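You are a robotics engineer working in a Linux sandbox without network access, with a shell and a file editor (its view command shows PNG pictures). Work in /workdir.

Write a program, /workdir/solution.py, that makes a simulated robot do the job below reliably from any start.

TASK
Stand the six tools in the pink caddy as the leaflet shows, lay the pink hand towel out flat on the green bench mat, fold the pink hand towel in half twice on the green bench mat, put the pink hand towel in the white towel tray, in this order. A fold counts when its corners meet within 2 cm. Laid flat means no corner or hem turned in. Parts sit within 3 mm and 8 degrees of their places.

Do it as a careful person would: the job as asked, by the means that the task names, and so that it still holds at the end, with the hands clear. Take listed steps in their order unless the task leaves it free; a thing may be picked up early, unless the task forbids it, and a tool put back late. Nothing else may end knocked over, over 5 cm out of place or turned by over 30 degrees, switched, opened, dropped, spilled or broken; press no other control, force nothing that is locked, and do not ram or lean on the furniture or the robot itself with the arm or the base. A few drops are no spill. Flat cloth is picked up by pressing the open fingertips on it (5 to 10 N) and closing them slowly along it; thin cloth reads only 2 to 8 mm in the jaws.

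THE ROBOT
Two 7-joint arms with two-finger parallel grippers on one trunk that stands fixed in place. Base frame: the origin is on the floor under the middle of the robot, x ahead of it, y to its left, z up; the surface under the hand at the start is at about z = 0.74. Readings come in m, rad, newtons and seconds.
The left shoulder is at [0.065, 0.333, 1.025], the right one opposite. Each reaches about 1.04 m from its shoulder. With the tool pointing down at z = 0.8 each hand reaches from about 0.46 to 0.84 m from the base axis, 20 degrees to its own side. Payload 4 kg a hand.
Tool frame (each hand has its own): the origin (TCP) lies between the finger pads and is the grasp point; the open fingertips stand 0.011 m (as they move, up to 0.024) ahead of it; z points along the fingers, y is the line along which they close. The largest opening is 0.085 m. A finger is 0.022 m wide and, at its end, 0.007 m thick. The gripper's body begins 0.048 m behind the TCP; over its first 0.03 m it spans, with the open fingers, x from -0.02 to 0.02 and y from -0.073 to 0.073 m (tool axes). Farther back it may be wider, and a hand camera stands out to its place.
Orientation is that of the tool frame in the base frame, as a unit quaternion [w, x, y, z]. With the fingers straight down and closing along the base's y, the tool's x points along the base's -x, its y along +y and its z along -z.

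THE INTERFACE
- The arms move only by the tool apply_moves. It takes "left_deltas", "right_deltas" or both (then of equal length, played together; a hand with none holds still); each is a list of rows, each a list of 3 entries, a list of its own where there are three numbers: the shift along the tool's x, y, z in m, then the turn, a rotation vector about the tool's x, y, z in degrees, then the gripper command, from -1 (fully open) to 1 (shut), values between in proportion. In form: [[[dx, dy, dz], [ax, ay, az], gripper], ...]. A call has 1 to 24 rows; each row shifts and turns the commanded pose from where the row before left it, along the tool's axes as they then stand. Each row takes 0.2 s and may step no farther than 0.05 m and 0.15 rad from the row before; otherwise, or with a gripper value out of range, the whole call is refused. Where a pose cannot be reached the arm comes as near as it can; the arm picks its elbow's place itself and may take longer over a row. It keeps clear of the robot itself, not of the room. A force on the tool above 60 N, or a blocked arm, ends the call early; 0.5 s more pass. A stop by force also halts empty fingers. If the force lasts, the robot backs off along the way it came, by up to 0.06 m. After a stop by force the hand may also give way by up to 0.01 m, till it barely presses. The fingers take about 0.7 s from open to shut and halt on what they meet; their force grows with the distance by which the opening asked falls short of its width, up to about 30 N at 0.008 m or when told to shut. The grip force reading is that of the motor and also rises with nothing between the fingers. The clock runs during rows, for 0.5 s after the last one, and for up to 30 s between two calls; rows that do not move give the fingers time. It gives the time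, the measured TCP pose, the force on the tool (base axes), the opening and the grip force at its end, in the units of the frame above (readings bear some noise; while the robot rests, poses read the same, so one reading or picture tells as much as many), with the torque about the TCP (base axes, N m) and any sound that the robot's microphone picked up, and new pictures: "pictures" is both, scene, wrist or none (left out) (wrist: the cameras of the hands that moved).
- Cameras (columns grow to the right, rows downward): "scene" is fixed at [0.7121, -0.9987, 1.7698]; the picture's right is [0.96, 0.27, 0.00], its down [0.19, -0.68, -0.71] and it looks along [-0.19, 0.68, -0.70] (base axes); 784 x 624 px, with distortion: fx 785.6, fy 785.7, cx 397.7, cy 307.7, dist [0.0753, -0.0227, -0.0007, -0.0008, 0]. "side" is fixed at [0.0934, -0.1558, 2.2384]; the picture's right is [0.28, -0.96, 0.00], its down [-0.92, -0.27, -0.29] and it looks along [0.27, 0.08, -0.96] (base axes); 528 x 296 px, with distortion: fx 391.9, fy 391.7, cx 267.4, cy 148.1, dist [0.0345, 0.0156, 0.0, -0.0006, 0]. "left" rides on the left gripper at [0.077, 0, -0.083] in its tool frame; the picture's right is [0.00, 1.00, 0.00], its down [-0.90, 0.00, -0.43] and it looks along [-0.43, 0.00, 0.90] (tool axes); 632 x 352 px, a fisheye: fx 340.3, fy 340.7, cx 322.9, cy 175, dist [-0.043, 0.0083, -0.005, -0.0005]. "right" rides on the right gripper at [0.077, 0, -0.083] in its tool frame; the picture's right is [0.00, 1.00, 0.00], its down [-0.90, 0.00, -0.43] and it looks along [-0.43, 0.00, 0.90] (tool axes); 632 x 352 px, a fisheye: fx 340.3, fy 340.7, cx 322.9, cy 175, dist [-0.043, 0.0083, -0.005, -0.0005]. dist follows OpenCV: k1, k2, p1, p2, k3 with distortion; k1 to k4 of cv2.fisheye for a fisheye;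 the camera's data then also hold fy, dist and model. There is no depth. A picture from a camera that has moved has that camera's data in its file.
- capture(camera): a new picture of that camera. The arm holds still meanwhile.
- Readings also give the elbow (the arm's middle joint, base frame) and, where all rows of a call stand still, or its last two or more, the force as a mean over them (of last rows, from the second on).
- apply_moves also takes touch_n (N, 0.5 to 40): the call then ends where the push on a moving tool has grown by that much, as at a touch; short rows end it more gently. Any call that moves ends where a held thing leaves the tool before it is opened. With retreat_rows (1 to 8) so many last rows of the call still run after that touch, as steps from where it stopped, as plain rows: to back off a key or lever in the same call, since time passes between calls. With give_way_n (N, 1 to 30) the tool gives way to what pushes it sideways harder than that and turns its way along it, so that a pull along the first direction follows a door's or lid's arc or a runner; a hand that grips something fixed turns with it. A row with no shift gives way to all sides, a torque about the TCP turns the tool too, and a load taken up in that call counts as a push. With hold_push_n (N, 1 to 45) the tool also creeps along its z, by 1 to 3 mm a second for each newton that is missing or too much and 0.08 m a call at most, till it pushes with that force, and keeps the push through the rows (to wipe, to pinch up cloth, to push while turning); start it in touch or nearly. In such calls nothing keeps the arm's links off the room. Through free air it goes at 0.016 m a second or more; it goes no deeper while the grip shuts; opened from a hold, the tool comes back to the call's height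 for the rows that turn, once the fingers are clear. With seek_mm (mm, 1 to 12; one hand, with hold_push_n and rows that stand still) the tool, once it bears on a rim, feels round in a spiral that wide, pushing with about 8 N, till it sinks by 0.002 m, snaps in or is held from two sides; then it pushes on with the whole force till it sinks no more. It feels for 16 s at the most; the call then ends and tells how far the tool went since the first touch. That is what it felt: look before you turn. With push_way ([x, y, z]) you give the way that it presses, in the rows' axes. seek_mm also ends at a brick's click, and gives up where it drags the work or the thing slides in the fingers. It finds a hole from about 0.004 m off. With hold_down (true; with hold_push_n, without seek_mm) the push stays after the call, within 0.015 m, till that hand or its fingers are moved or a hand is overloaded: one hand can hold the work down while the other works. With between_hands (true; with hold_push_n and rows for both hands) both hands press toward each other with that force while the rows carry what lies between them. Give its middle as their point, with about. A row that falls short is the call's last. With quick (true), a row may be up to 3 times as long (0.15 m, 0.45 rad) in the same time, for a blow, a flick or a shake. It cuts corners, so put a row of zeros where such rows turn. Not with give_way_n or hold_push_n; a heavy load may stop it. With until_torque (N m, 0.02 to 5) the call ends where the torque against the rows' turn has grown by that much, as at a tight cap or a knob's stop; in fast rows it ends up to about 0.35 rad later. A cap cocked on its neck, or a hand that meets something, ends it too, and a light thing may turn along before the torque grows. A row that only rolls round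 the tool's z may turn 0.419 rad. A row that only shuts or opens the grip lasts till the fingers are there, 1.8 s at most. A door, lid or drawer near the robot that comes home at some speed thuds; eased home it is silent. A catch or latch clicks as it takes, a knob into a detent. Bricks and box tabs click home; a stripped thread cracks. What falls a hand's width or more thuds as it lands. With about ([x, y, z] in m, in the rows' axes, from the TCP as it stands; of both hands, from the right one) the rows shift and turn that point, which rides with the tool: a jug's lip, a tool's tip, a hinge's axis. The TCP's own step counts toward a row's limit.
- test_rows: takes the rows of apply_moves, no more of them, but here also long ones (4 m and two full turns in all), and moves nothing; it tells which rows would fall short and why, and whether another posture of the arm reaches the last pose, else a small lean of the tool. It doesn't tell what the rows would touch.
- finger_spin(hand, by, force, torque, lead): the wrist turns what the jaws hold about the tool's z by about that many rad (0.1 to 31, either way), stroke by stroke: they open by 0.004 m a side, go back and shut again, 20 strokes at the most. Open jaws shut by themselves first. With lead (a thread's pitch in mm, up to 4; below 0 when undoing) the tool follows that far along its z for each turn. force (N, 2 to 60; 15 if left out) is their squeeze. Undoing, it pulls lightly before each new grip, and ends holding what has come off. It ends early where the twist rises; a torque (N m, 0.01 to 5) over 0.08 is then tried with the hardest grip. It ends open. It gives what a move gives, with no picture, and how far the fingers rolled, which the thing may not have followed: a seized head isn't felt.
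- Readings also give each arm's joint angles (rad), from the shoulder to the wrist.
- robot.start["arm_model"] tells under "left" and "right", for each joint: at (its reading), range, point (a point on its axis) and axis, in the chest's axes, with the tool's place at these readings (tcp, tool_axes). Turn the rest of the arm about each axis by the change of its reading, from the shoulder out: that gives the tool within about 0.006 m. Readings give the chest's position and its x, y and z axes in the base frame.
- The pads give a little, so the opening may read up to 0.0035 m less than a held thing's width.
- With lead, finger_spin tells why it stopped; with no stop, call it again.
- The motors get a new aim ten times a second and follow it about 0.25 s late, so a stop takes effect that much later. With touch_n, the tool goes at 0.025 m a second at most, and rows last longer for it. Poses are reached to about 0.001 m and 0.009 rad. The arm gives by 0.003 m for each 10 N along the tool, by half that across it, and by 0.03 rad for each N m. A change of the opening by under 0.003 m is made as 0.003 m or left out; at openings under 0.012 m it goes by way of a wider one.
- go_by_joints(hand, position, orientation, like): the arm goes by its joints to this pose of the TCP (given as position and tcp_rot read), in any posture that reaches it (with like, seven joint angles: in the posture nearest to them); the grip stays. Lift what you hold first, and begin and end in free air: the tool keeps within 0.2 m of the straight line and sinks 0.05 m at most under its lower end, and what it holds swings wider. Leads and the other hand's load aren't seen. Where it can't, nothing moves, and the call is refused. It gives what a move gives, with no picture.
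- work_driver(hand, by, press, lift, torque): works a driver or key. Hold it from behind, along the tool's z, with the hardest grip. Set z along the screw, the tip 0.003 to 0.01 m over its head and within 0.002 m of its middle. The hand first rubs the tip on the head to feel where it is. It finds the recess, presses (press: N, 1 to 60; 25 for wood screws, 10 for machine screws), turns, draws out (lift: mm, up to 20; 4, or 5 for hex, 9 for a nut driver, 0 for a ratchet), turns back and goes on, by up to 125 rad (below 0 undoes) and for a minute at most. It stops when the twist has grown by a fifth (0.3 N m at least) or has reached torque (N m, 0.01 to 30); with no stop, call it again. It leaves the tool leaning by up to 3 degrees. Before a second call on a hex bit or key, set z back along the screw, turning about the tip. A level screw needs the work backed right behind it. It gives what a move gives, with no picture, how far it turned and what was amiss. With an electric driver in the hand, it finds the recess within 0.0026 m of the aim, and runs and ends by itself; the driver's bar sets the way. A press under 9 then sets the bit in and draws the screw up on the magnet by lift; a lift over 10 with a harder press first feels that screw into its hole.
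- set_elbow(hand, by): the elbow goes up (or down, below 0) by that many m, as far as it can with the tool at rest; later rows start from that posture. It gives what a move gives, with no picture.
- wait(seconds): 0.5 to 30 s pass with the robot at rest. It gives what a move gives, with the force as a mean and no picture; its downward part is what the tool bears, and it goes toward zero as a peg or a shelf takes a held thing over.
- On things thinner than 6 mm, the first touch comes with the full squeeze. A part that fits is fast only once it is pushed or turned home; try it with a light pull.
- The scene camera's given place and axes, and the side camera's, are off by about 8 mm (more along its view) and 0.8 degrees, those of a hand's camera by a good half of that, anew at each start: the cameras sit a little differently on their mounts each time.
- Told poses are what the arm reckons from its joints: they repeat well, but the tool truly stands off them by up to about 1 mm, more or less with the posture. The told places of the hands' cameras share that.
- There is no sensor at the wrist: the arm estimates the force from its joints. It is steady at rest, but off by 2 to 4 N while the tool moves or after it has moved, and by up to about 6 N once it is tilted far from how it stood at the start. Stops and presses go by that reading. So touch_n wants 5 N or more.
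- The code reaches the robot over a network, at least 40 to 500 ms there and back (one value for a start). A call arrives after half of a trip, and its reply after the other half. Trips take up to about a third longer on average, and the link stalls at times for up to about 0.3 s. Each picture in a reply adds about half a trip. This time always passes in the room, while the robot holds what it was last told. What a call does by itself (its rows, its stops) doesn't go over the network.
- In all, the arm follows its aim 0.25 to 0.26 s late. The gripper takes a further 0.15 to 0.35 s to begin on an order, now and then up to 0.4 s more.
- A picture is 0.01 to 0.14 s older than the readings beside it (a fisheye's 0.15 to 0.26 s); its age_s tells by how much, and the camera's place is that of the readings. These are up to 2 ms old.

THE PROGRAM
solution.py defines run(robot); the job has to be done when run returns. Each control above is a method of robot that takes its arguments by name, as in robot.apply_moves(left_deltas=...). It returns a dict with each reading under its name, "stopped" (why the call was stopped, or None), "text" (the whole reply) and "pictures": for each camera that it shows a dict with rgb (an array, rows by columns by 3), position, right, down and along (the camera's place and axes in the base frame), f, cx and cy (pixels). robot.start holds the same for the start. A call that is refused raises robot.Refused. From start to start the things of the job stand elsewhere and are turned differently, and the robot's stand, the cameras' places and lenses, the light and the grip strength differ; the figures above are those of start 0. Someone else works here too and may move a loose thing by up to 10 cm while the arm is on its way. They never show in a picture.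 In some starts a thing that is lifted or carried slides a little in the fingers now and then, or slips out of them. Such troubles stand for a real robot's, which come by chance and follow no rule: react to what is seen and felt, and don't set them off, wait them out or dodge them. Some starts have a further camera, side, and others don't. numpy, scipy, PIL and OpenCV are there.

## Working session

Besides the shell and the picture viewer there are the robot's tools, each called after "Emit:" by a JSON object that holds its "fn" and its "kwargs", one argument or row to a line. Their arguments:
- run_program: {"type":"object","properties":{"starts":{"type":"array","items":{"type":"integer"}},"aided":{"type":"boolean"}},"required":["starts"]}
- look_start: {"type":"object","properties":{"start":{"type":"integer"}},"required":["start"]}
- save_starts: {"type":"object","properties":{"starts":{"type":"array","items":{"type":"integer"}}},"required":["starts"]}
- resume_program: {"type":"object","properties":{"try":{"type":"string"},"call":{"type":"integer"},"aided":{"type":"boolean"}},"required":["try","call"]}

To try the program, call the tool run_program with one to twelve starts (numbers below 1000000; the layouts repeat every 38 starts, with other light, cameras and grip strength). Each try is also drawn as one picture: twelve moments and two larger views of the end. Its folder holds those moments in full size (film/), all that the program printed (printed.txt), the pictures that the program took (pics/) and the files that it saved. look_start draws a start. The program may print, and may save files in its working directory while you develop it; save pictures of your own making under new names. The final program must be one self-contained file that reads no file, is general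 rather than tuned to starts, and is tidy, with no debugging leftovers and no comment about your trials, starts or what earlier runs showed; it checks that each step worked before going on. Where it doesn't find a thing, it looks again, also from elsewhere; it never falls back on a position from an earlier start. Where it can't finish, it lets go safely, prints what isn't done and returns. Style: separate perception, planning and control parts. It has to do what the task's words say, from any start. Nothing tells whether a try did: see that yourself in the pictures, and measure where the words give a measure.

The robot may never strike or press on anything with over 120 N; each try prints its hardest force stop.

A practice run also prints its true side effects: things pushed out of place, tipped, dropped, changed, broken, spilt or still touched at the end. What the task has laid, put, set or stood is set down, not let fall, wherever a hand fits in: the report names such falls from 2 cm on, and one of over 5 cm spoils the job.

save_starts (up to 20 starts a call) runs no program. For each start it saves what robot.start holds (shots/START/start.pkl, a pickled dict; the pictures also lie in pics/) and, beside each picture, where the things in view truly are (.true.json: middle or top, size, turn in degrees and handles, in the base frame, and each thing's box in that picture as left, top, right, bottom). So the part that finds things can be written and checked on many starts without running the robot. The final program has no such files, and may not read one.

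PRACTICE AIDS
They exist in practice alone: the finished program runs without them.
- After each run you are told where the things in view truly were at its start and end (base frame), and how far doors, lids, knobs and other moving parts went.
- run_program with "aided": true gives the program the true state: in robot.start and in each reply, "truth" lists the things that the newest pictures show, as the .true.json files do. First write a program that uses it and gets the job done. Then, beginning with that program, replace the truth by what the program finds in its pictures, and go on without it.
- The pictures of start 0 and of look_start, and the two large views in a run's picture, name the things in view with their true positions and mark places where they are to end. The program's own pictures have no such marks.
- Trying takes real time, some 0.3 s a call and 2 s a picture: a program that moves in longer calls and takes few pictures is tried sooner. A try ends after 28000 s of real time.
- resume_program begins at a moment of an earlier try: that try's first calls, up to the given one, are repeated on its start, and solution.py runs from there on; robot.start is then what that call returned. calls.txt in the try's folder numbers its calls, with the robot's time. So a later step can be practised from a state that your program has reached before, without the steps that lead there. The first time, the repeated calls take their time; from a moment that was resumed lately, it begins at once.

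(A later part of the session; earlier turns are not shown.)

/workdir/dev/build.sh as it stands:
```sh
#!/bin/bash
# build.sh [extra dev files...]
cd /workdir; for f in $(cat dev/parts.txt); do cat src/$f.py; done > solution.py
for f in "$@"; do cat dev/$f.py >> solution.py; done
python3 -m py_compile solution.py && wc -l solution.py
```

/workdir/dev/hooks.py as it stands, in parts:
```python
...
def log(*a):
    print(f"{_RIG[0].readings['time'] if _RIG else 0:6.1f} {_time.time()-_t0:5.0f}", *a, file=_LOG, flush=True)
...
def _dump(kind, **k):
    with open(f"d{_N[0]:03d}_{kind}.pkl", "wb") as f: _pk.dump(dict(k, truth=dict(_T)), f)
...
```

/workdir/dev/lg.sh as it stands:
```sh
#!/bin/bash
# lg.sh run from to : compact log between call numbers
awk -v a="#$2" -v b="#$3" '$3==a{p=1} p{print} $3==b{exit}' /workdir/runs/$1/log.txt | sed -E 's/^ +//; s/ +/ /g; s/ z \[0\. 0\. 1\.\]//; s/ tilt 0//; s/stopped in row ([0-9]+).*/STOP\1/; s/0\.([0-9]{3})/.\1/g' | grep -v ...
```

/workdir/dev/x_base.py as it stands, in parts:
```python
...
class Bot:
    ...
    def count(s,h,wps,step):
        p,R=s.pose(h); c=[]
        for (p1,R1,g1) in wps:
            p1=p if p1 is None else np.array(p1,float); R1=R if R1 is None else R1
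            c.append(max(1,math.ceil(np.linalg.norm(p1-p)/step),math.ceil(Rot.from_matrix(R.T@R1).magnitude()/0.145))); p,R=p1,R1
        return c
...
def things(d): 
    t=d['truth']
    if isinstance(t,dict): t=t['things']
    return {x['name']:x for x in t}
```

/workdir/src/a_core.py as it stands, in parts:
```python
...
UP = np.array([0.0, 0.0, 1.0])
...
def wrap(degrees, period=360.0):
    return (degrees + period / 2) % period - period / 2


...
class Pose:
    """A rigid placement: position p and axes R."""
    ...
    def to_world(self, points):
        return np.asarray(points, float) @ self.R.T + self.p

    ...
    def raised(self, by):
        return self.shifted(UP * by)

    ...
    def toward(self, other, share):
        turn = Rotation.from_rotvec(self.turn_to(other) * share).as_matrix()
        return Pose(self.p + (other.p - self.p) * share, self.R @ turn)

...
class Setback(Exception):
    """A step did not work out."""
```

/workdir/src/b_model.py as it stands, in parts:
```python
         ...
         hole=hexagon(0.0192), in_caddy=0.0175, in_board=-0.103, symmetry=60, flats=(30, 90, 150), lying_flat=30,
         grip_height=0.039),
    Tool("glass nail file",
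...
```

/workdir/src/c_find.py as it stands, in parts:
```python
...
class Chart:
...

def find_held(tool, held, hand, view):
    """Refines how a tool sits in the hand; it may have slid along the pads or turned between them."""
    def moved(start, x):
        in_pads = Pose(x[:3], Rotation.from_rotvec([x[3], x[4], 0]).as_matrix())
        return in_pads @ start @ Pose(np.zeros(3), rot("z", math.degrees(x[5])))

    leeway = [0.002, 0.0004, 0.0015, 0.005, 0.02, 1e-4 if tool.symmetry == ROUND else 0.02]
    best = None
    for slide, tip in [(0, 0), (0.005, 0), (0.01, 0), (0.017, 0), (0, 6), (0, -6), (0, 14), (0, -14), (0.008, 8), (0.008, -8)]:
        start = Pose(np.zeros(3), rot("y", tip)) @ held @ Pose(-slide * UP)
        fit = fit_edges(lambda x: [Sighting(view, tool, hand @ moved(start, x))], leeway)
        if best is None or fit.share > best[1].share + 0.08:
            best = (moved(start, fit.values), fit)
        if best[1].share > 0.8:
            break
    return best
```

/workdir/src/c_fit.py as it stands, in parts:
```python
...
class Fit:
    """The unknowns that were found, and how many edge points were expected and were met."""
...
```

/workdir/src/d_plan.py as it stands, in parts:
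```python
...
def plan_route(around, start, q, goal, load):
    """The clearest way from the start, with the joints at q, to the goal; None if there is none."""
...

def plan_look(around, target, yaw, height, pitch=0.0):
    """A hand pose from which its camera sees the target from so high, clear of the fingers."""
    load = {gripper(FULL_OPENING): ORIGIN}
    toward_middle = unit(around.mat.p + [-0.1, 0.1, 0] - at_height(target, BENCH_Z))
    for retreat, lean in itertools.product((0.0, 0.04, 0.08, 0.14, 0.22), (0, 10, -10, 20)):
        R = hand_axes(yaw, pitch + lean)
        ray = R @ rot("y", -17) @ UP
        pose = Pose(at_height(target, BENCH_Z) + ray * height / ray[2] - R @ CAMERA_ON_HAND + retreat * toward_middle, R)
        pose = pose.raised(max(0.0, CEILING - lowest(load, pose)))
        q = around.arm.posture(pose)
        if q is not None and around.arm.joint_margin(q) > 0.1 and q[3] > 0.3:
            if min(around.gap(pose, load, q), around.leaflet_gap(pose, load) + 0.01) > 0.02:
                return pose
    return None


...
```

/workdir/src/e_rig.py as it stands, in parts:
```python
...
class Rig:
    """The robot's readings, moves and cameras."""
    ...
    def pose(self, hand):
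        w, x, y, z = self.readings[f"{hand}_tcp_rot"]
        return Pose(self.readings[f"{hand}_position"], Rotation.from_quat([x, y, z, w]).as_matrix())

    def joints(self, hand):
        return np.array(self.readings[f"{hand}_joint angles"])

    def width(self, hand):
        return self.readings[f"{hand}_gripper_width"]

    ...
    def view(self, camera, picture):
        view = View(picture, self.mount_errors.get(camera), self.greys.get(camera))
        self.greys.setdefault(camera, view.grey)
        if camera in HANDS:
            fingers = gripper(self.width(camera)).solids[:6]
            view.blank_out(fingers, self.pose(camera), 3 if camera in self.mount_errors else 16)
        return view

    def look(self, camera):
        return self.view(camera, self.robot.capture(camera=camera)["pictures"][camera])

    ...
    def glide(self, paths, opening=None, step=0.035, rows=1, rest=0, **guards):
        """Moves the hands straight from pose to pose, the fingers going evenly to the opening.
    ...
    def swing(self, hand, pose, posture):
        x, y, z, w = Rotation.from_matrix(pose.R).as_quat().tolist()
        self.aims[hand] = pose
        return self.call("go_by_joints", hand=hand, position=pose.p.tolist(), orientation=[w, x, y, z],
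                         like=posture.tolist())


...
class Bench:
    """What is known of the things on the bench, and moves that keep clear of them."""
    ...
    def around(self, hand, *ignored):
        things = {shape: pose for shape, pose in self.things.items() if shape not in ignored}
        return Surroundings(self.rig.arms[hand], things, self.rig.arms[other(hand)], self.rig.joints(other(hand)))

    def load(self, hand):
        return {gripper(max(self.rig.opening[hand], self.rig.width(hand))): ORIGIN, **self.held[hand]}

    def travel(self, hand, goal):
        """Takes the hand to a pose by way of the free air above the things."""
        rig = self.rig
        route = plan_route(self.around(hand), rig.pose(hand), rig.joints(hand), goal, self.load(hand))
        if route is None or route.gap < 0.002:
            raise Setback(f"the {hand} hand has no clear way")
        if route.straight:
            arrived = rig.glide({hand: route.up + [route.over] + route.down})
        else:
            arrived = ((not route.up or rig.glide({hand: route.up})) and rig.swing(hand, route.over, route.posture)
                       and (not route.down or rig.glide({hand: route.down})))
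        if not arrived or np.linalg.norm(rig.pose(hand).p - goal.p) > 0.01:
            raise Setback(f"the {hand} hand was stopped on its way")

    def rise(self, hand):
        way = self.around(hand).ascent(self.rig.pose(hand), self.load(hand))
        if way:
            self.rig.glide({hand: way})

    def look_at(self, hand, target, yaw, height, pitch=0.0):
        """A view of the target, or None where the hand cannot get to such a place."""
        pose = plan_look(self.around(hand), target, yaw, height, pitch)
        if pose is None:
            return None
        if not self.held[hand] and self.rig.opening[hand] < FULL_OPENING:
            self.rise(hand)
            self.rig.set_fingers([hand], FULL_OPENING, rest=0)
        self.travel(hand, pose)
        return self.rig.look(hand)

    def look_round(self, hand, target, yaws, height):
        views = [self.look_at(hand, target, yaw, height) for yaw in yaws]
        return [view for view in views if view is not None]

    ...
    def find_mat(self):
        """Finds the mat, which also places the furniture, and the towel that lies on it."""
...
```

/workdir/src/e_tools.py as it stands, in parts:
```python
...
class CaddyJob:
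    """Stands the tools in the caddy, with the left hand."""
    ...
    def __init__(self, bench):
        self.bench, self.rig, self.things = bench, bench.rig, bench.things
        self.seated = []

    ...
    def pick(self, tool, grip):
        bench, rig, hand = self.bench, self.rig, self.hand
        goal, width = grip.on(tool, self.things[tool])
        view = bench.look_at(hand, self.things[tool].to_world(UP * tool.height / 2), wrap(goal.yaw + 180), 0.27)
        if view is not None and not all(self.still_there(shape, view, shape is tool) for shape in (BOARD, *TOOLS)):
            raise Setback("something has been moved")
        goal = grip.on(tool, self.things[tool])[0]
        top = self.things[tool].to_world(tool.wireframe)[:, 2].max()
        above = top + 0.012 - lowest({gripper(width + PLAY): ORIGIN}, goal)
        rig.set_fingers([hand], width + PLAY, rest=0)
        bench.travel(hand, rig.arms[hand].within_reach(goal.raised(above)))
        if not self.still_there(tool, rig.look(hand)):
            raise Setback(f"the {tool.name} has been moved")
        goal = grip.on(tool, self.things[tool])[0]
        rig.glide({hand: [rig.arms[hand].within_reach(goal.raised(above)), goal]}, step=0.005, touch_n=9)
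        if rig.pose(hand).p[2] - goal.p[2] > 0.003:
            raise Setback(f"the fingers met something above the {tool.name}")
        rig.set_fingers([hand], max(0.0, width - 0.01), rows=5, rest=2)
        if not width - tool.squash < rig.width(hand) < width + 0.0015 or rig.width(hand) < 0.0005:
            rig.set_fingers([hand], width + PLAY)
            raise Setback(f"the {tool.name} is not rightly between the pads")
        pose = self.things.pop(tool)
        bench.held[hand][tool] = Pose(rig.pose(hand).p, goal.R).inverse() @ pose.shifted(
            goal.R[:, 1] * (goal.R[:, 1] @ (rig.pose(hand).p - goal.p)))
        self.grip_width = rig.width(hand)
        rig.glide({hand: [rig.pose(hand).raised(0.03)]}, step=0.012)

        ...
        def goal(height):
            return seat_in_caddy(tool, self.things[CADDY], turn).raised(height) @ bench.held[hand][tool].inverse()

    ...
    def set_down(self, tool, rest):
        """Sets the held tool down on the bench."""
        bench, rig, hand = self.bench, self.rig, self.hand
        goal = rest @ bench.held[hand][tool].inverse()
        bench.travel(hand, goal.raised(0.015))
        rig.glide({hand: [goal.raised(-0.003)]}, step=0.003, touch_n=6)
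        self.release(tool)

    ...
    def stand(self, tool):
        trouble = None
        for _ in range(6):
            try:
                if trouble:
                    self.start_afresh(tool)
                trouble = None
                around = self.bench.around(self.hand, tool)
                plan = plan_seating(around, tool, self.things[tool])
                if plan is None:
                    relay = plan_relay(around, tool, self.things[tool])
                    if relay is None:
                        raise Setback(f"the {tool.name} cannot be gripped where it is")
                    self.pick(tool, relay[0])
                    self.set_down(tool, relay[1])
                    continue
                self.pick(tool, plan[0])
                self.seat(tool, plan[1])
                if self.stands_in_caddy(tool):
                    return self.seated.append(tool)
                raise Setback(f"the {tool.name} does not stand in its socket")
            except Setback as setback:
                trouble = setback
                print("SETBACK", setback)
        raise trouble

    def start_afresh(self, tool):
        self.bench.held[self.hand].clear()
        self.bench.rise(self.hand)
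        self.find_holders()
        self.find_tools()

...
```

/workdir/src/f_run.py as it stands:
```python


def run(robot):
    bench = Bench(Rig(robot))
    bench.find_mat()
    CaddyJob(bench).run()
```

View /workdir/view/v.png

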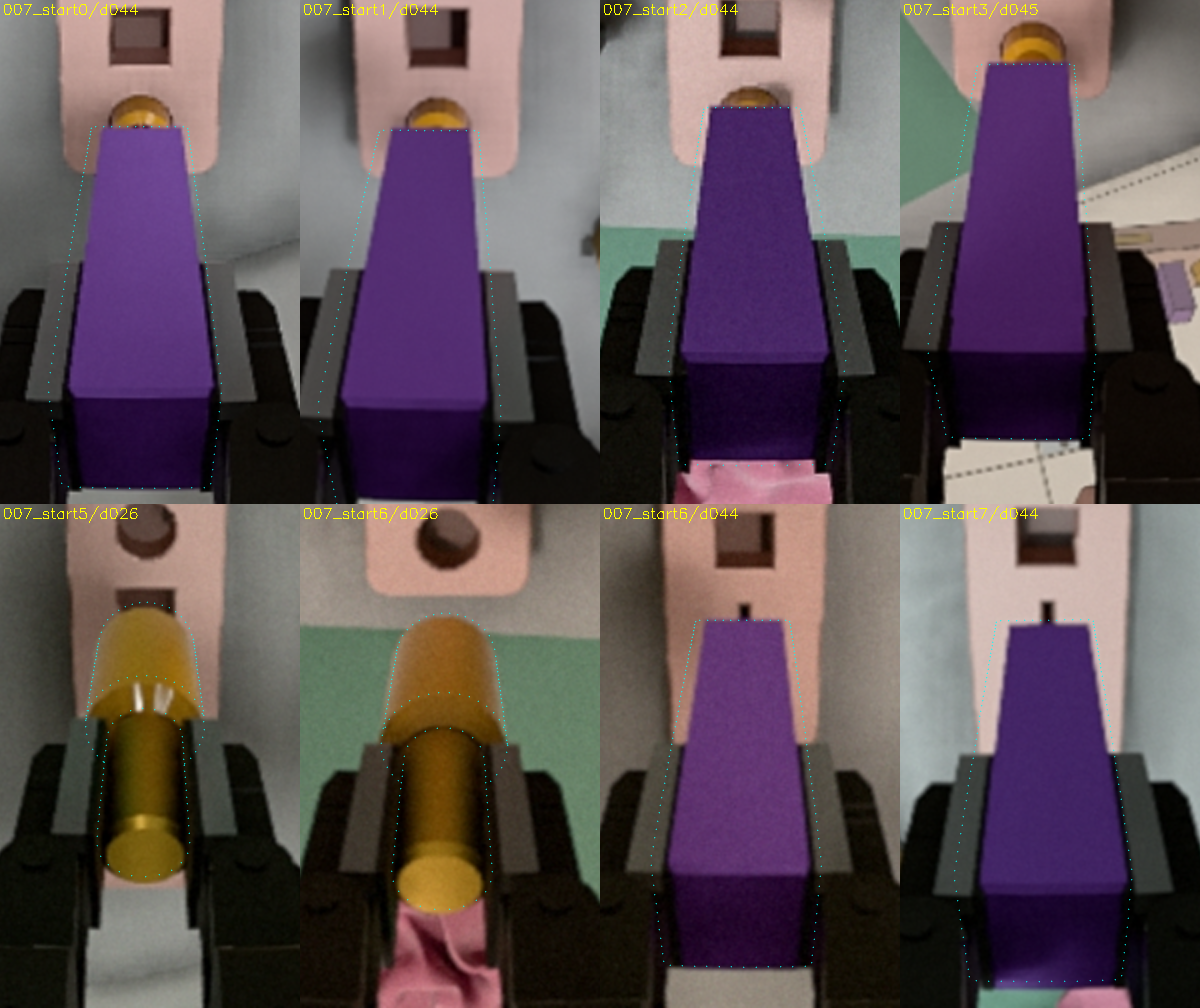

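```bash
cd /workdir && dev/lg.sh 007_start4 16 40 230 | grep -v "track [sgdcp][hluoa][a-z]* [bnp]\|track balm"; echo; dev/lg.sh 007_start6 43 49 230
```

```text
62.7 #16 go_by | l [.3456, .2517, .9274] e=[ 0.1 -0.2 0.4] [ 0. 0. -0.1] F=[-0.2, 0.5, -0.8] w=.0851 gf=0.0 
62.7 track almond oil bottle 77 / 154 [0.1 1.5 0. ] [.3512 .2535 0.74 ] yaw 0.0 TRUE [0.35, .253, 0.78] yaw -128.0 z [0.74, 0.82]
65.2 #18 apply 1 | l [.3456, .2518, .9274] e=[ 0.1 -0.1 0.4] [ 0. 0. -0.1] F=[-0.3, 0.5, -0.8] w=.0301 gf=0.0 
66.8 #19 apply 4 | l [.3507, .2542, .8546] e=[-0.5 0.7 -0.3] [-0.1 0.1 -0.1] F=[-0.3, 0.4, 1.2] w=.0301 gf=0.1 
66.8 track almond oil bottle 61 / 156 [ 0.2 -0. 0. ] [.3514 .2535 0.74 ] yaw 0.0 TRUE [0.35, .253, 0.78] yaw -128.0 z [0.74, 0.82]
70.0 #21 apply 10 {'touch_n': 9} | l [.3511, .2534, .8141] e=[-0.1 -0.1 -0.7] [ 0. 0. -0.1] F=[-1.8, -0.3, 1.4] w=.0301 gf=0.0 
73.4 #22 apply 7 | l [.351, .2533, .8142] e=[-0.2 -0.2 -0.6] [ 0. 0. -0.1] F=[-1.9, -0.2, 1.4] w=.016 gf=39.6 
74.8 #23 apply 3 | l [.351, .253, .844] e=[ 0. -0.3 -0.2] [-0. 0.1 -0. ] F=[-1.4, 0.4, -1.6] w=.016 gf=39.5 
76.9 #24 apply 6 | l [.351, .2526, .9754] e=[ 0. -0.4 0.2] [ 0. -0.1 0. ] F=[-1.3, -0.9, -1.5] w=.016 gf=39.5 
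94.4 #25 go_by | l [.7045, .4118, .9751] e=[-0.1 -0.1 -0.1] [ 0.1 -0. 0.1] F=[-1.0, -0.4, -0.2] w=.016 gf=40.5 
94.4 held almond oil bottle 17 / 71 change [-0.8 0.1 0.1] [ 0. -0.2 -0. ] now [-.001 .0001 .0743] world [.7055 .4116 .9008] yaw -6.7 z [-.004 .002 1. ] centre [.7054 .4117 .9408] TRUE [.704, .411, .941] yaw -135.0 z [.901, .981]
94.4 track caddy 166 / 178 [-0.9 -0.4 0.7] [.6096 .4222 0.74 ] yaw 173.5 TRUE [.609, .422, 0.76] yaw 173.0 z [0.74, 0.78]
97.2 #27 apply 6 | l [.7037, .4117, .8661] e=[-0. 0.1 -0.1] [ 0.1 -0. 0.2] F=[-1.9, -0.5, -1.0] w=.016 gf=40.0 
97.2 held almond oil bottle 14 / 39 change [-19.1 0.1 -2.1] [ 0. -14.7 -0. ] now [-.0194 .0001 .0721] world [.7229 .4094 .794 ] yaw -6.6 z [-.252 .031 .967] centre [.7129 .4107 .8327] TRUE [.703, .411, .832] yaw -135.0 z [.792, .8
97.2 track caddy 130 / 159 [-0.1 -0.1 4.1] [.6095 .4221 0.74 ] yaw 173.8 TRUE [.609, .422, 0.76] yaw 173.0 z [0.74, 0.78]
103.2 #29 apply 12 {'touch_n': 8} | l [.7027, .4123, .8539] e=[0. 0. 0.] [0. 0. 0.] F=[0.5, 0.2, 1.5] w=.016 gf=39.4 STOP7
106.2 #30 apply 4 {'hold_push_n': 12, 'seek_mm': 4} | l [.7035, .4087, .8537] e=[0. 0. 0.] [0. 0. 0.] F=[-2.0, 3.4, 6.5] w=.016 gf=39.9 ['the left tool went since the first touch: [.0011, -.0034, -.0001]']
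107.6 #31 apply 2 | l [.7037, .4073, .8614] e=[0. 0. 0.] [0. 0. 0.] F=[-0.5, 1.3, -1.5] w=.016 gf=39.6 
109.8 #32 apply 5 | l [.6649, .4029, .9766] e=[ 2.5 -0.6 0.8] [-0.2 0.5 0.1] F=[0.2, -0.1, -1.1] w=.016 gf=40.2 
111.4 #33 go_by | l [.6607, .4076, .9756] e=[ 0.4 -0. -0.1] [-0. 0. -0.] F=[-1.1, -0.9, 0.3] w=.016 gf=39.4 
111.4 held almond oil bottle 12 / 39 change [0.4 0.3 0. ] [ 0.1 0.2 -0. ] now [-.0189 .0005 .0721] world [.6607 .4081 .9011] yaw -6.3 z [ .005 -.003 1. ] centre [.6609 .408 .9411] TRUE [.651, .408, .943] yaw -133.0 tilt 15 z [0.9,
111.4 track caddy 195 / 245 [ 0.2 1. -9.9] [.6097 .4231 0.74 ] yaw 173.2 TRUE [.609, .422, 0.76] yaw 173.0 z [0.74, 0.78]
111.4 route gap None
111.4 SETBACK the left hand has no clear way
114.1 #35 apply 1 | l [.6608, .4075, .9756] e=[ 0.5 -0.1 -0.1] [-0. 0. -0.] F=[-0.7, 0.1, 0.5] w=.0851 gf=0.0 ['heard: thud']
114.1 route gap -.00038924234222453835
114.1 SETBACK the left hand has no clear way
114.1 route gap -.00038924234222453835
114.1 SETBACK the left hand has no clear way
114.1 route gap -.00038924234222453835
114.1 SETBACK the left hand has no clear way
114.1 route gap -.00038924234222453835
114.1 SETBACK the left hand has no clear way
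114.1 route gap -.00038924234222453835
114.1 SETBACK the left hand has no clear way

108.8 #43 go_by | l [.6725, .1779, .978] e=[-0.1 0.2 0.2] [-0.1 0.1 -0. ] F=[-2.1, -2.1, 1.6] w=.0192 gf=19.2 
108.8 held shine block 39 / 56 change [-18.8 -0.1 -2.6] [13.7 -0. 0. ] now [-.0183 -.0001 .0742] world [.6714 .1961 .9037] yaw 3.2 z [ .015 -.235 .972] centre [.6721 .1855 .9475] TRUE [.673, .177, .946] yaw 93.0 z [.901, .991]
108.8 track caddy 135 / 176 [ 0.2 -0.1 0.5] [.6698 .2321 0.74 ] yaw 93.3 TRUE [.671, .234, 0.76] yaw 93.0 z [0.74, 0.78]
110.8 #45 go_by | l [.6729, .1772, .9775] e=[0. 0.2 0. ] [0.1 0.1 0.2] F=[-2.3, 0.5, -0.5] w=.0192 gf=19.1 
112.4 #46 apply 5 | l [.6729, .1782, .8679] e=[ 0. 1.2 -0.6] [ 0.1 -0. 0.2] F=[-1.2, -0.8, 1.4] w=.0192 gf=18.6 
112.4 held shine block 48 / 62 change [3.9 0.3 7.6] [-7.3 0.1 -0.1] now [-.0144 .0002 .0819] world [.6731 .1729 .7849] yaw 3.0 z [-.007 .127 .992] centre [.6728 .1786 .8296] TRUE [.673, 0.17, .837] yaw 93.0 tilt 14 z [.791, .884]
112.4 track caddy 43 / 56 [ 0.2 0.1 -5.7] [.6699 .2322 0.74 ] yaw 92.9 TRUE [.671, .234, 0.76] yaw 93.0 z [0.74, 0.78]
115.1 #48 apply 12 {'touch_n': 8} | l [.673, .1723, .8563] e=[0. 0. 0.] [0. 0. 0.] F=[-1.4, -1.2, 0.9] w=.0192 gf=18.9 STOP8
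116.9 #49 apply 6 {'touch_n': 20} | l [.6738, .1728, .8562] e=[0. 0. 0.] [0. 0. 0.] F=[-3.1, -0.1, 2.0] w=.0192 gf=19.5 STOP5
```

```bash
cd /workdir && python3 - <<'E'
def sub(f,a,b,n=1):
    s=open(f).read(); assert s.count(a)>=1,(f,a); open(f,'w').write(s.replace(a,b) if n==0 else s.replace(a,b,n))
sub('src/b_model.py','grip_height=0.039','grip_height=0.03')
sub('src/e_rig.py','''        rig = self.rig
        route = plan_route(self.around(hand), rig.pose(hand), rig.joints(hand), goal, self.load(hand))
        if route is None or route.gap < 0.002:
            raise Setback(f"the {hand} hand has no clear way")
        if route.straight:
            arrived = rig.glide({hand: route.up + [route.over] + route.down})
        else:
            arrived = ((not route.up or rig.glide({hand: route.up})) and rig.swing(hand, route.over, route.posture)
                       and (not route.down or rig.glide({hand: route.down})))
        if not arrived or np.linalg.norm(rig.pose(hand).p - goal.p) > 0.01:
            raise Setback(f"the {hand} hand was stopped on its way")
''','''        rig = self.rig
        routes = plan_journey(self.around(hand), rig.pose(hand), rig.joints(hand), goal, self.load(hand))
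        if routes is None:
            raise NoWay(f"the {hand} hand has no clear way")
        for route in routes:
            if route.straight:
                arrived = rig.glide({hand: route.up + [route.over] + route.down})
            else:
                arrived = ((not route.up or rig.glide({hand: route.up})) and rig.swing(hand, route.over, route.posture)
                           and (not route.down or rig.glide({hand: route.down})))
            if not arrived:
                break
        if np.linalg.norm(rig.pose(hand).p - goal.p) > 0.01:
            raise Setback(f"the {hand} hand was stopped on its way")
''')
sub('src/e_rig.py','''        self.travel(hand, pose)
        return self.rig.look(hand)
''','''        try:
            self.travel(hand, pose)
        except NoWay:
            return None
        return self.rig.look(hand)
''')
sub('src/a_core.py','''    """A step did not work out."""
''','''    """A step did not work out."""


class NoWay(Setback):
    """A hand cannot get to a place; it has not moved."""
''')
sub('src/d_plan.py','''def plan_look(''','''def plan_journey(around, start, q, goal, load):
    """A clear route to the goal, or two by way of the open air over the mat; else None."""
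    def clear(route):
        return route is not None and route.gap > 0.002

    direct = plan_route(around, start, q, goal, load)
    if clear(direct):
        return [direct]
    side = np.sign(around.arm.shoulder[1])
    for y, x, share in itertools.product((0.2, 0.05), (-0.05, 0.05), (0.0, 1.0)):
        stop = Pose(around.mat.p + [x, side * y, 0.3], start.toward(goal, share).R)
        first = plan_route(around, start, q, stop, load)
        second = plan_route(around, first.over, first.posture, goal, load) if clear(first) else None
        if clear(second):
            return [first, second]
    return None


def plan_look(''')
sub('src/e_tools.py','''        pose = self.things.pop(tool)
''','''        self.picked_at = pose = self.things.pop(tool)
''')
sub('src/e_tools.py','''        self.bench.held[self.hand].clear()
        self.bench.rise(self.hand)
''','''        self.put_back()
        self.bench.rise(self.hand)
''')
sub('src/e_tools.py','''    def start_afresh(''','''    def put_back(self):
        """Sets what is still in the hand down where it came from."""
        held = self.bench.held[self.hand]
        if self.rig.width(self.hand) < self.grip_width - 0.002:
            held.clear()
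        for tool in list(held):
            self.set_down(tool, self.picked_at)

    def start_afresh(''')
sub('src/e_tools.py','self.seated = []','self.seated, self.grip_width, self.picked_at = [], 0.0, None')
sub('src/e_tools.py','''        bench.travel(hand, goal.raised(0.015))
''','''        bench.travel(hand, goal.raised(0.035))
''')
sub('src/e_tools.py','''                print("SETBACK", setback)
''','')
sub('src/e_tools.py','for _ in range(6):','for _ in range(4):')
open('src/f_run.py','w').write('''

def run(robot):
    bench = Bench(Rig(robot))
    try:
        bench.find_mat()
        CaddyJob(bench).run()
    except Setback as setback:
        print(f"Not done: {setback}.")
''')
open('dev/nofit.py','w').write('''
def find_held(tool, held, hand, view):
    x = _T.get(tool.name); c = (hand @ held).to_world(UP * tool.height / 2)
    log("INHAND", tool.name, "true-nominal", ((np.array(x["centre"]) - c) * 1e3).round(1), "tilt", x.get("tilt"), "yaw", round(wrap(x["yaw"] - (hand @ held).yaw, tool.symmetry), 1))
    _dump("held", tool=tool.name, held=(held.p, held.R), hand=(hand.p, hand.R), view=view.src)
    return held, Fit(None, 1, 0)
''')
E
dev/build.sh hooks nofit
```

```text
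1618 solution.py
```

Emit:
{"fn": "run_program", "kwargs": {
  "starts": [8,9,11,12,13,14,15,16],
  "aided": true
}}

```text
start 8: the program ran to its end; ended at 268 s after 109 calls; force stops 0; side effects: none; picture: runs/008_start8/film.png
truly, at the start (base frame, m): manicure caddy middle [0.575, 0.276, 0.76], turned 84.0 degrees; almond oil bottle middle [0.408, 0.289, 0.784], turned -90.0 degrees; shine block middle [0.355, 0.313, 0.785], turned 0.0 degrees; glass nail file middle [0.408, 0.248, 0.806], turned -90.0 degrees; dusting brush middle [0.467, 0.341, 0.789], turned -90.0 degrees; corrector pen middle [0.409, 0.33, 0.8], turned -90.0 degrees; balm stick middle [0.408, 0.37, 0.781], turned -90.0 degrees; pink hand towel middle [0.475, -0.088, 0.76], its own corners [[0.477, -0.051, 0.743], [0.402, -0.155, 0.743], [0.6, -0.199, 0.743], [0.529, 0.027, 0.757]], 38% lying open; green bench mat top [0.538, -0.02, 0.74], turned -90.0 degrees; towel tray top [0.532, -0.347, 0.744], turned -68.0 degrees; left manicure caddy parts board middle [0.408, 0.31, 0.752], turned -90.0 degrees; white towel tray middle [0.532, -0.347, 0.755], turned -68.0 degrees
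truly, at the end (base frame, m): manicure caddy middle [0.575, 0.276, 0.76], turned 84.0 degrees; almond oil bottle middle [0.565, 0.182, 0.792], turned -96.0 degrees; shine block middle [0.569, 0.222, 0.797], turned 84.0 degrees; glass nail file middle [0.408, 0.248, 0.806], turned -90.0 degrees; dusting brush middle [0.467, 0.341, 0.789], turned -91.0 degrees; corrector pen middle [0.409, 0.33, 0.8], turned -90.0 degrees; balm stick middle [0.408, 0.37, 0.781], turned -90.0 degrees; pink hand towel middle [0.475, -0.088, 0.76], its own corners [[0.477, -0.051, 0.743], [0.402, -0.155, 0.743], [0.6, -0.199, 0.743], [0.529, 0.027, 0.757]], 38% lying open; green bench mat top [0.538, -0.02, 0.74], turned -90.0 degrees; towel tray top [0.532, -0.347, 0.744], turned -68.0 degrees; left manicure caddy parts board middle [0.408, 0.31, 0.752], turned -90.0 degrees; white towel tray middle [0.532, -0.347, 0.755], turned -68.0 degrees
Not done: the dusting brush is not rightly between the pads.

start 9: the program ran to its end; ended at 290 s after 113 calls; force stops 0; side effects: none; picture: runs/008_start9/film.png
truly, at the start (base frame, m): manicure caddy middle [0.705, 0.374, 0.76], turned -50.0 degrees; almond oil bottle middle [0.541, 0.294, 0.78], turned 35.0 degrees; shine block middle [0.494, 0.348, 0.789], turned -82.0 degrees; glass nail file middle [0.489, 0.387, 0.806], turned -82.0 degrees; dusting brush middle [0.567, 0.494, 0.789], turned 76.0 degrees; corrector pen middle [0.48, 0.469, 0.8], turned -82.0 degrees; balm stick middle [0.473, 0.508, 0.781], turned -82.0 degrees; pink hand towel middle [0.633, 0.079, 0.757], its own corners [[0.625, 0.111, 0.743], [0.565, 0.012, 0.743], [0.759, 0.027, 0.743], [0.741, 0.203, 0.744]], 40% lying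 open; green bench mat top [0.638, 0.08, 0.74], turned -90.0 degrees; towel tray top [0.566, -0.244, 0.744], turned -91.0 degrees; left manicure caddy parts board middle [0.481, 0.449, 0.752], turned -82.0 degrees; white towel tray middle [0.566, -0.244, 0.755], turned -91.0 degrees
truly, at the end (base frame, m): manicure caddy middle [0.705, 0.374, 0.76], turned -50.0 degrees; almond oil bottle middle [0.645, 0.447, 0.792], turned 45.0 degrees; shine block middle [0.67, 0.416, 0.797], turned -50.0 degrees; glass nail file middle [0.489, 0.387, 0.806], turned -82.0 degrees; dusting brush middle [0.567, 0.494, 0.789], turned 76.0 degrees; corrector pen middle [0.48, 0.469, 0.8], turned -82.0 degrees; balm stick middle [0.473, 0.508, 0.781], turned -82.0 degrees; pink hand towel middle [0.633, 0.079, 0.757], its own corners [[0.625, 0.111, 0.743], [0.565, 0.012, 0.743], [0.759, 0.027, 0.743], [0.741, 0.203, 0.744]], 40% lying open; green bench mat top [0.638, 0.08, 0.74], turned -90.0 degrees; towel tray top [0.566, -0.244, 0.744], turned -91.0 degrees; left manicure caddy parts board middle [0.481, 0.449, 0.752], turned -82.0 degrees; white towel tray middle [0.566, -0.244, 0.755], turned -91.0 degrees
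Not done: the dusting brush is not rightly between the pads.

start 11: the program ran to its end; ended at 316 s after 113 calls; force stops 0; side effects: none; picture: runs/008_start11/film.png
truly, at the start (base frame, m): manicure caddy middle [0.657, 0.207, 0.76], turned 49.0 degrees; almond oil bottle middle [0.402, 0.188, 0.78], turned 56.0 degrees; shine block middle [0.465, 0.153, 0.789], turned -89.0 degrees; glass nail file middle [0.465, 0.193, 0.806], turned -89.0 degrees; dusting brush middle [0.482, 0.397, 0.789], turned 160.0 degrees; corrector pen middle [0.465, 0.275, 0.8], turned -89.0 degrees; balm stick middle [0.463, 0.315, 0.781], turned -89.0 degrees; pink hand towel middle [0.577, -0.133, 0.757], its own corners [[0.571, -0.095, 0.743], [0.489, -0.185, 0.743], [0.696, -0.231, 0.743], [0.722, -0.033, 0.745]], 46% lying open; green bench mat top [0.588, -0.07, 0.74], turned -90.0 degrees; towel tray top [0.559, -0.391, 0.744], turned -113.0 degrees; left manicure caddy parts board middle [0.464, 0.255, 0.752], turned -89.0 degrees; white towel tray middle [0.559, -0.391, 0.755], turned -113.0 degrees
truly, at the end (base frame, m): manicure caddy middle [0.657, 0.207, 0.76], turned 49.0 degrees; almond oil bottle middle [0.595, 0.136, 0.792], turned 44.0 degrees; shine block middle [0.621, 0.166, 0.797], turned -131.0 degrees; glass nail file middle [0.465, 0.193, 0.806], turned -89.0 degrees; dusting brush middle [0.481, 0.397, 0.789], turned 160.0 degrees; corrector pen middle [0.465, 0.275, 0.8], turned -89.0 degrees; balm stick middle [0.463, 0.315, 0.781], turned -89.0 degrees; pink hand towel middle [0.577, -0.133, 0.757], its own corners [[0.571, -0.095, 0.743], [0.489, -0.185, 0.743], [0.696, -0.231, 0.743], [0.722, -0.033,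 0.745]], 46% lying open; green bench mat top [0.588, -0.07, 0.74], turned -90.0 degrees; towel tray top [0.559, -0.391, 0.744], turned -113.0 degrees; left manicure caddy parts board middle [0.464, 0.255, 0.752], turned -89.0 degrees; white towel tray middle [0.559, -0.391, 0.755], turned -113.0 degrees
Not done: the dusting brush is not rightly between the pads.

start 12: the program ran to its end; ended at 377 s after 111 calls; force stops 0; side effects: none; picture: runs/008_start12/film.png
truly, at the start (base frame, m): manicure caddy middle [0.592, 0.485, 0.76], turned -60.0 degrees; almond oil bottle middle [0.356, 0.526, 0.78], turned 89.0 degrees; shine block middle [0.432, 0.415, 0.789], turned -88.0 degrees; glass nail file middle [0.43, 0.455, 0.806], turned -88.0 degrees; dusting brush middle [0.352, 0.409, 0.789], turned 175.0 degrees; corrector pen middle [0.429, 0.537, 0.8], turned -88.0 degrees; balm stick middle [0.426, 0.577, 0.781], turned -88.0 degrees; pink hand towel middle [0.574, 0.147, 0.759], its own corners [[0.567, 0.175, 0.743], [0.518, 0.071, 0.743], [0.723, 0.109, 0.743], [0.606, 0.261, 0.751]], 34% lying open; green bench mat top [0.538, 0.18, 0.74], turned -90.0 degrees; towel tray top [0.509, -0.12, 0.744], turned -83.0 degrees; left manicure caddy parts board middle [0.428, 0.517, 0.752], turned -88.0 degrees; white towel tray middle [0.509, -0.12, 0.755], turned -83.0 degrees
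truly, at the end (base frame, m): manicure caddy middle [0.592, 0.485, 0.76], turned -60.0 degrees; almond oil bottle middle [0.544, 0.567, 0.792], turned 90.0 degrees; shine block middle [0.565, 0.533, 0.797], turned -60.0 degrees; glass nail file middle [0.43, 0.455, 0.806], turned -88.0 degrees; dusting brush middle [0.353, 0.409, 0.789], turned 175.0 degrees; corrector pen middle [0.429, 0.537, 0.8], turned -88.0 degrees; balm stick middle [0.426, 0.577, 0.781], turned -88.0 degrees; pink hand towel middle [0.574, 0.147, 0.759], its own corners [[0.567, 0.175, 0.743], [0.518, 0.071, 0.743], [0.723, 0.109, 0.743], [0.606, 0.261, 0.751]], 34% lying open; green bench mat top [0.538, 0.18, 0.74], turned -90.0 degrees; towel tray top [0.509, -0.12, 0.744], turned -83.0 degrees; left manicure caddy parts board middle [0.428, 0.517, 0.752], turned -88.0 degrees; white towel tray middle [0.509, -0.12, 0.755], turned -83.0 degrees
Not done: the dusting brush is not rightly between the pads.

start 13: the program ran to its end; ended at 306 s after 113 calls; force stops 0; side effects: none; picture: runs/008_start13/film.png
truly, at the start (base frame, m): manicure caddy middle [0.659, 0.189, 0.76], turned 129.0 degrees; almond oil bottle middle [0.443, 0.216, 0.784], turned -102.0 degrees; shine block middle [0.493, 0.396, 0.785], turned 103.0 degrees; glass nail file middle [0.434, 0.176, 0.806], turned -102.0 degrees; dusting brush middle [0.424, 0.398, 0.789], turned -122.0 degrees; corrector pen middle [0.453, 0.256, 0.8], turned -102.0 degrees; balm stick middle [0.459, 0.296, 0.781], turned -102.0 degrees; pink hand towel middle [0.537, -0.06, 0.758], its own corners [[0.514, -0.027, 0.743], [0.475, -0.144, 0.743], [0.679, -0.074, 0.744], [0.604, 0.096, 0.744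]], 40% lying open; green bench mat top [0.588, -0.07, 0.74], turned -90.0 degrees; towel tray top [0.573, -0.33, 0.744], turned -62.0 degrees; left manicure caddy parts board middle [0.447, 0.237, 0.752], turned -102.0 degrees; white towel tray middle [0.573, -0.33, 0.755], turned -62.0 degrees
truly, at the end (base frame, m): manicure caddy middle [0.659, 0.189, 0.76], turned 129.0 degrees; almond oil bottle middle [0.718, 0.115, 0.792], turned -111.0 degrees; shine block middle [0.693, 0.146, 0.797], turned 39.0 degrees; glass nail file middle [0.434, 0.176, 0.806], turned -102.0 degrees; dusting brush middle [0.424, 0.398, 0.789], turned -122.0 degrees; corrector pen middle [0.453, 0.256, 0.8], turned -102.0 degrees; balm stick middle [0.459, 0.296, 0.781], turned -102.0 degrees; pink hand towel middle [0.537, -0.06, 0.758], its own corners [[0.514, -0.027, 0.743], [0.475, -0.144, 0.743], [0.679, -0.074, 0.744], [0.604, 0.096, 0.744]], 40% lying open; green bench mat top [0.588, -0.07, 0.74], turned -90.0 degrees; towel tray top [0.573, -0.33, 0.744], turned -62.0 degrees; left manicure caddy parts board middle [0.447, 0.237, 0.752], turned -102.0 degrees; white towel tray middle [0.573, -0.33, 0.755], turned -62.0 degrees
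Not done: the dusting brush is not rightly between the pads.

start 14: the program ran to its end; ended at 279 s after 110 calls; force stops 0; side effects: none; picture: runs/008_start14/film.png
truly, at the start (base frame, m): manicure caddy middle [0.577, 0.325, 0.76], turned -120.0 degrees; almond oil bottle middle [0.351, 0.444, 0.78], turned -56.0 degrees; shine block middle [0.413, 0.226, 0.789], turned -89.0 degrees; glass nail file middle [0.412, 0.266, 0.806], turned -89.0 degrees; dusting brush middle [0.351, 0.297, 0.789], turned -169.0 degrees; corrector pen middle [0.412, 0.348, 0.8], turned -89.0 degrees; balm stick middle [0.41, 0.388, 0.781], turned -89.0 degrees; pink hand towel middle [0.454, -0.056, 0.757], its own corners [[0.444, -0.033, 0.743], [0.388, -0.128, 0.743], [0.597, -0.116, 0.743], [0.569, 0.078, 0.744]], 44% lying open; green bench mat top [0.538, -0.02, 0.74], turned -90.0 degrees; towel tray top [0.543, -0.302, 0.744], turned -78.0 degrees; left manicure caddy parts board middle [0.411, 0.328, 0.752], turned -89.0 degrees; white towel tray middle [0.543, -0.302, 0.755], turned -78.0 degrees
truly, at the end (base frame, m): manicure caddy middle [0.577, 0.325, 0.76], turned -120.0 degrees; almond oil bottle middle [0.624, 0.407, 0.792], turned -56.0 degrees; shine block middle [0.604, 0.373, 0.797], turned -120.0 degrees; glass nail file middle [0.412, 0.266, 0.806], turned -89.0 degrees; dusting brush middle [0.351, 0.297, 0.789], turned -169.0 degrees; corrector pen middle [0.412, 0.348, 0.8], turned -89.0 degrees; balm stick middle [0.41, 0.388, 0.781], turned -89.0 degrees; pink hand towel middle [0.454, -0.056, 0.757], its own corners [[0.444, -0.033, 0.743], [0.388, -0.128, 0.743], [0.597, -0.116, 0.743], [0.569, 0.078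, 0.744]], 44% lying open; green bench mat top [0.538, -0.02, 0.74], turned -90.0 degrees; towel tray top [0.543, -0.302, 0.744], turned -78.0 degrees; left manicure caddy parts board middle [0.411, 0.328, 0.752], turned -89.0 degrees; white towel tray middle [0.543, -0.302, 0.755], turned -78.0 degrees
Not done: the dusting brush is not rightly between the pads.

start 15: the program ran to its end; ended at 261 s after 105 calls; force stops 0; side effects: towel brush is still touched; picture: runs/008_start15/film.png
truly, at the start (base frame, m): manicure caddy middle [0.703, 0.353, 0.76], turned -82.0 degrees; almond oil bottle middle [0.615, 0.149, 0.78], turned 170.0 degrees; shine block middle [0.589, 0.211, 0.789], turned -80.0 degrees; glass nail file middle [0.582, 0.251, 0.806], turned -80.0 degrees; dusting brush middle [0.525, 0.283, 0.789], turned 67.0 degrees; corrector pen middle [0.569, 0.332, 0.8], turned -80.0 degrees; balm stick middle [0.561, 0.371, 0.781], turned -80.0 degrees; pink hand towel middle [0.681, -0.091, 0.757], its own corners [[0.661, -0.066, 0.743], [0.657, -0.188, 0.743], [0.841, -0.098, 0.743], [0.716, 0.069, 0.745]], 43% lying open; green bench mat top [0.688, -0.07, 0.74], turned -90.0 degrees; towel tray top [0.675, -0.317, 0.744], turned -67.0 degrees; left manicure caddy parts board middle [0.571, 0.312, 0.752], turned -80.0 degrees; white towel tray middle [0.675, -0.317, 0.755], turned -67.0 degrees
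truly, at the end (base frame, m): manicure caddy middle [0.703, 0.353, 0.76], turned -82.0 degrees; almond oil bottle middle [0.69, 0.447, 0.792], turned 177.0 degrees; shine block middle [0.695, 0.408, 0.797], turned -83.0 degrees; glass nail file middle [0.582, 0.251, 0.806], turned -80.0 degrees; dusting brush middle [0.524, 0.284, 0.789], turned 67.0 degrees; corrector pen middle [0.569, 0.332, 0.8], turned -80.0 degrees; balm stick middle [0.561, 0.371, 0.781], turned -80.0 degrees; pink hand towel middle [0.681, -0.091, 0.757], its own corners [[0.661, -0.066, 0.743], [0.657, -0.188, 0.743], [0.841, -0.098, 0.743], [0.716, 0.069, 0.745]], 43% lying open; green bench mat top [0.688, -0.07, 0.74], turned -90.0 degrees; towel tray top [0.675, -0.317, 0.744], turned -67.0 degrees; left manicure caddy parts board middle [0.571, 0.312, 0.752], turned -80.0 degrees; white towel tray middle [0.675, -0.317, 0.755], turned -67.0 degrees
Not done: the dusting brush is not rightly between the pads.

start 16: the program ran to its end; ended at 457 s after 158 calls; force stops 0; side effects: none; picture: runs/008_start16/film.png
truly, at the start (base frame, m): manicure caddy middle [0.607, 0.305, 0.76], turned -96.0 degrees; almond oil bottle middle [0.516, 0.324, 0.78], turned 120.0 degrees; shine block middle [0.4, 0.248, 0.785], turned -36.0 degrees; glass nail file middle [0.458, 0.298, 0.806], turned -90.0 degrees; dusting brush middle [0.406, 0.301, 0.789], turned -58.0 degrees; corrector pen middle [0.459, 0.38, 0.8], turned -90.0 degrees; balm stick middle [0.458, 0.42, 0.781], turned -90.0 degrees; pink hand towel middle [0.538, 0.057, 0.757], its own corners [[0.526, 0.089, 0.743], [0.459, -0.013, 0.743], [0.662, 0.002, 0.748], [0.667, 0.175, 0.744]], 44%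 lying open; green bench mat top [0.588, 0.03, 0.74], turned -90.0 degrees; towel tray top [0.617, -0.324, 0.744], turned -78.0 degrees; left manicure caddy parts board middle [0.458, 0.36, 0.752], turned -90.0 degrees; white towel tray middle [0.617, -0.324, 0.755], turned -78.0 degrees
truly, at the end (base frame, m): manicure caddy middle [0.606, 0.305, 0.76], turned -96.0 degrees; almond oil bottle middle [0.615, 0.399, 0.792], turned 121.0 degrees; shine block middle [0.612, 0.359, 0.797], turned -6.0 degrees; glass nail file middle [0.458, 0.298, 0.806], turned -90.0 degrees; dusting brush middle [0.405, 0.303, 0.789], turned -57.0 degrees; corrector pen middle [0.459, 0.38, 0.8], turned -90.0 degrees; balm stick middle [0.458, 0.42, 0.781], turned -90.0 degrees; pink hand towel middle [0.538, 0.057, 0.757], its own corners [[0.526, 0.089, 0.743], [0.459, -0.013, 0.743], [0.662, 0.002, 0.748], [0.667, 0.175, 0.744]], 44% lying open; green bench mat top [0.588, 0.03, 0.74], turned -90.0 degrees; towel tray top [0.617, -0.324, 0.744], turned -78.0 degrees; left manicure caddy parts board middle [0.458, 0.36, 0.752], turned -90.0 degrees; white towel tray middle [0.617, -0.324, 0.755], turned -78.0 degrees
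Not done: the dusting brush is not rightly between the pads.
```

```bash
cd /workdir; for s in 8 9 11 12 13 14 15 16; do echo -n "$s: "; grep -h "gf=[1234][0-9]" runs/008_start$s/log.txt | grep "apply 7  " | sed 's/.*w=0.0//; s/ gf=/@/; s/ *$//' | tr '\n' ' '; echo; done; grep -h INHAND runs/008_start*/log.txt | sed -E 's/.*INHAND //; s/ +/ /g' | awk 'NR%2==0' | tr '\n' ';'; echo; grep -h SETBACK runs/008_start16/log.txt;  dev/lg.sh 008_start15 52 66 200 | grep -v "track [sgcpab]"
```

```text
8: 16@28.0 196@17.2 296@24.4 3@21.9 
9: 156@34.0 195@18.0 291@29.2 291@29.3 296@29.6 296@28.8 
11: 16@22.2 2@13.7 295@17.2 3@16.7 293@17.2 293@16.1 
12: 158@25.1 201@14.8 271@21.7 297@21.0 29@21.8 
13: 161@43.4 187@26.3 299@35.7 299@35.4 299@36.3 
14: 159@36.2 196@17.3 296@31.3 3@31.0 296@31.5 
15: 16@32.0 193@19.3 297@26.8 297@28.0 3@28.1 
16: 16@20.9 16@20.9 199@13.3 292@15.7 288@15.4 292@15.6 292@15.6 
almond oil bottle true-nominal [ 1.6 -0.4 0.2] tilt 0 yaw -4.5;shine block true-nominal [-0.4 -0. -0.3] tilt 0 yaw -0.0;almond oil bottle true-nominal [-1. 0.6 0.1] tilt 1 yaw -0.3;shine block true-nominal [-1.3 0.9 -0.4] tilt 0 yaw 0.3;almond oil bottle true-nominal [ 0. 0.3 -0.5] tilt 1 yaw -0.6;shine block true-nominal [-0.1 0.1 -5.1] tilt 0 yaw -0.3;almond oil bottle true-nominal [-0. 1. -0.2] tilt 0 yaw 4.0;shine block true-nominal [-0.2 0.7 -1. ] tilt 0 yaw 0.3;almond oil bottle true-nominal [ 0. -0.5 0. ] tilt 0 yaw -9.9;shine block true-nominal [ 0.1 -0.2 -0. ] tilt 0 yaw -0.3;almond oil bottle true-nominal [ -1.1 -0. -14.4] tilt 1 yaw -0.2;almond oil bottle true-nominal [ -1.4 0.5 -12.4] tilt 1 yaw 0.3;almond oil bottle true-nominal [ -1.8 0.2 -11.5] tilt 1 yaw -0.2;almond oil bottle true-nominal [-1.4 -0.2 -0.3] tilt 0 yaw 7.1;shine block true-nominal [-1.2 -0.7 -0.2] tilt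 0 yaw 0.2;almond oil bottle true-nominal [-0.5 0.3 0.3] tilt 0 yaw -0.4;shine block true-nominal [-0.8 0.7 -0.4] tilt 1 yaw 0.2;almond oil bottle true-nominal [-0.1 0.6 -0.3] tilt 0 yaw 5.5;shine block true-nominal [-0.5 -0.3 -0.8] tilt 0 yaw 0.6;
 122.2   266 SETBACK the almond oil bottle does not go into its socket
 261.4   500 SETBACK the dusting brush is not rightly between the pads
 323.2   586 SETBACK the dusting brush is not rightly between the pads
 390.2   665 SETBACK the dusting brush is not rightly between the pads
 456.8   734 SETBACK the dusting brush is not rightly between the pads
116.8 #52 go_by | l [.5204, .2821, .9277] e=[-0.1 -0.3 0.7] [-0.2 -0. -0.2] F=[2.5, 1.9, 1.6] w=.0851 gf=0.0 
116.8 track dusting brush 46 / 184 [ -0.9 -1.5 -15.7] [.5246 .2831 0.74 ] yaw -7.1 TRUE [.525, .283, .789] yaw 67.0 z [0.74, .839]
116.8 SETBACK something has been moved
125.9 #54 go_by | l [.6661, .2576, 1.0628] e=[-0. -0.6 -0. ] [-0. 0.2 0.2] F=[0.2, -0.9, 1.8] w=.0851 gf=0.1 
125.9 find caddy [.7038 .3547 0.74 ] yaw -82.3 TRUE [.703, .353, 0.76] yaw -82.0 z [0.74, 0.78]
125.9 find parts board [.5727 .3136 0.74 ] yaw -80.2 TRUE [.571, .312, .752] yaw -80.0 z [0.74, .764]
136.1 #56 go_by | l [.551, .3055, .9878] e=[0.8 0.1 0.8] [ 0.2 -0.2 -0.3] F=[1.7, 0.3, 2.2] w=.0851 gf=0.0 
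141.3 #58 go_by | l [.5771, .2897, .9872] e=[ 0.3 -0.3 0.2] [-0. 0.2 0.2] F=[1.8, 0.2, 1.9] w=.0851 gf=0.1 
146.4 #60 go_by | l [.5969, .3127, .988] e=[ 0.3 -0.9 1. ] [-0.3 0. -0. ] F=[1.3, -2.2, 2.9] w=.0851 gf=0.1 
146.4 find parts board [.5719 .3118 0.74 ] yaw -80.2 TRUE [.571, .312, .752] yaw -80.0 z [0.74, .764]
146.4 find dusting brush [.5261 .2844 0.74 ] yaw 52.2 TRUE [.525, .283, .789] yaw 67.0 z [0.74, .839]
146.4 find glass nail file [.5823 .2509 .744 ] yaw -80.3 TRUE [.582, .251, .806] yaw -80.0 z [.744, .869]
146.4 find balm stick [.5613 .3715 .744 ] yaw -80.1 TRUE [.561, .371, .781] yaw -80.0 z [.744, .818]
146.4 find corrector pen [.5681 .3318 .744 ] yaw -80.3 TRUE [.569, .332, 0.8] yaw -80.0 z [.744, .856]
146.4 plan dusting brush (Grip(turn=150, pitch=0, height=0.03), 180)
154.8 #62 go_by | l [.5308, .286, .9276] e=[-0.4 -0.5 0.6] [ 0. -0.1 0.1] F=[0.9, -1.1, 3.3] w=.0851 gf=0.1 
154.8 track dusting brush 85 / 174 [-0. -0.1 47.3] [.5261 .2843 0.74 ] yaw 54.9 TRUE [.525, .283, .789] yaw 67.0 z [0.74, .839]
156.6 #64 apply 1 | l [.531, .2861, .9274] e=[-0.2 -0.4 0.4] [ 0.1 -0.1 0.1] F=[0.8, -1.0, 3.3] w=.0319 gf=0.1 
158.1 #65 apply 4 | l [.5263, .2836, .8727] e=[ 0.2 -0.7 -0.1] [ 0.2 -0.2 0.1] F=[1.0, 0.3, 1.9] w=.0319 gf=0.1 
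```

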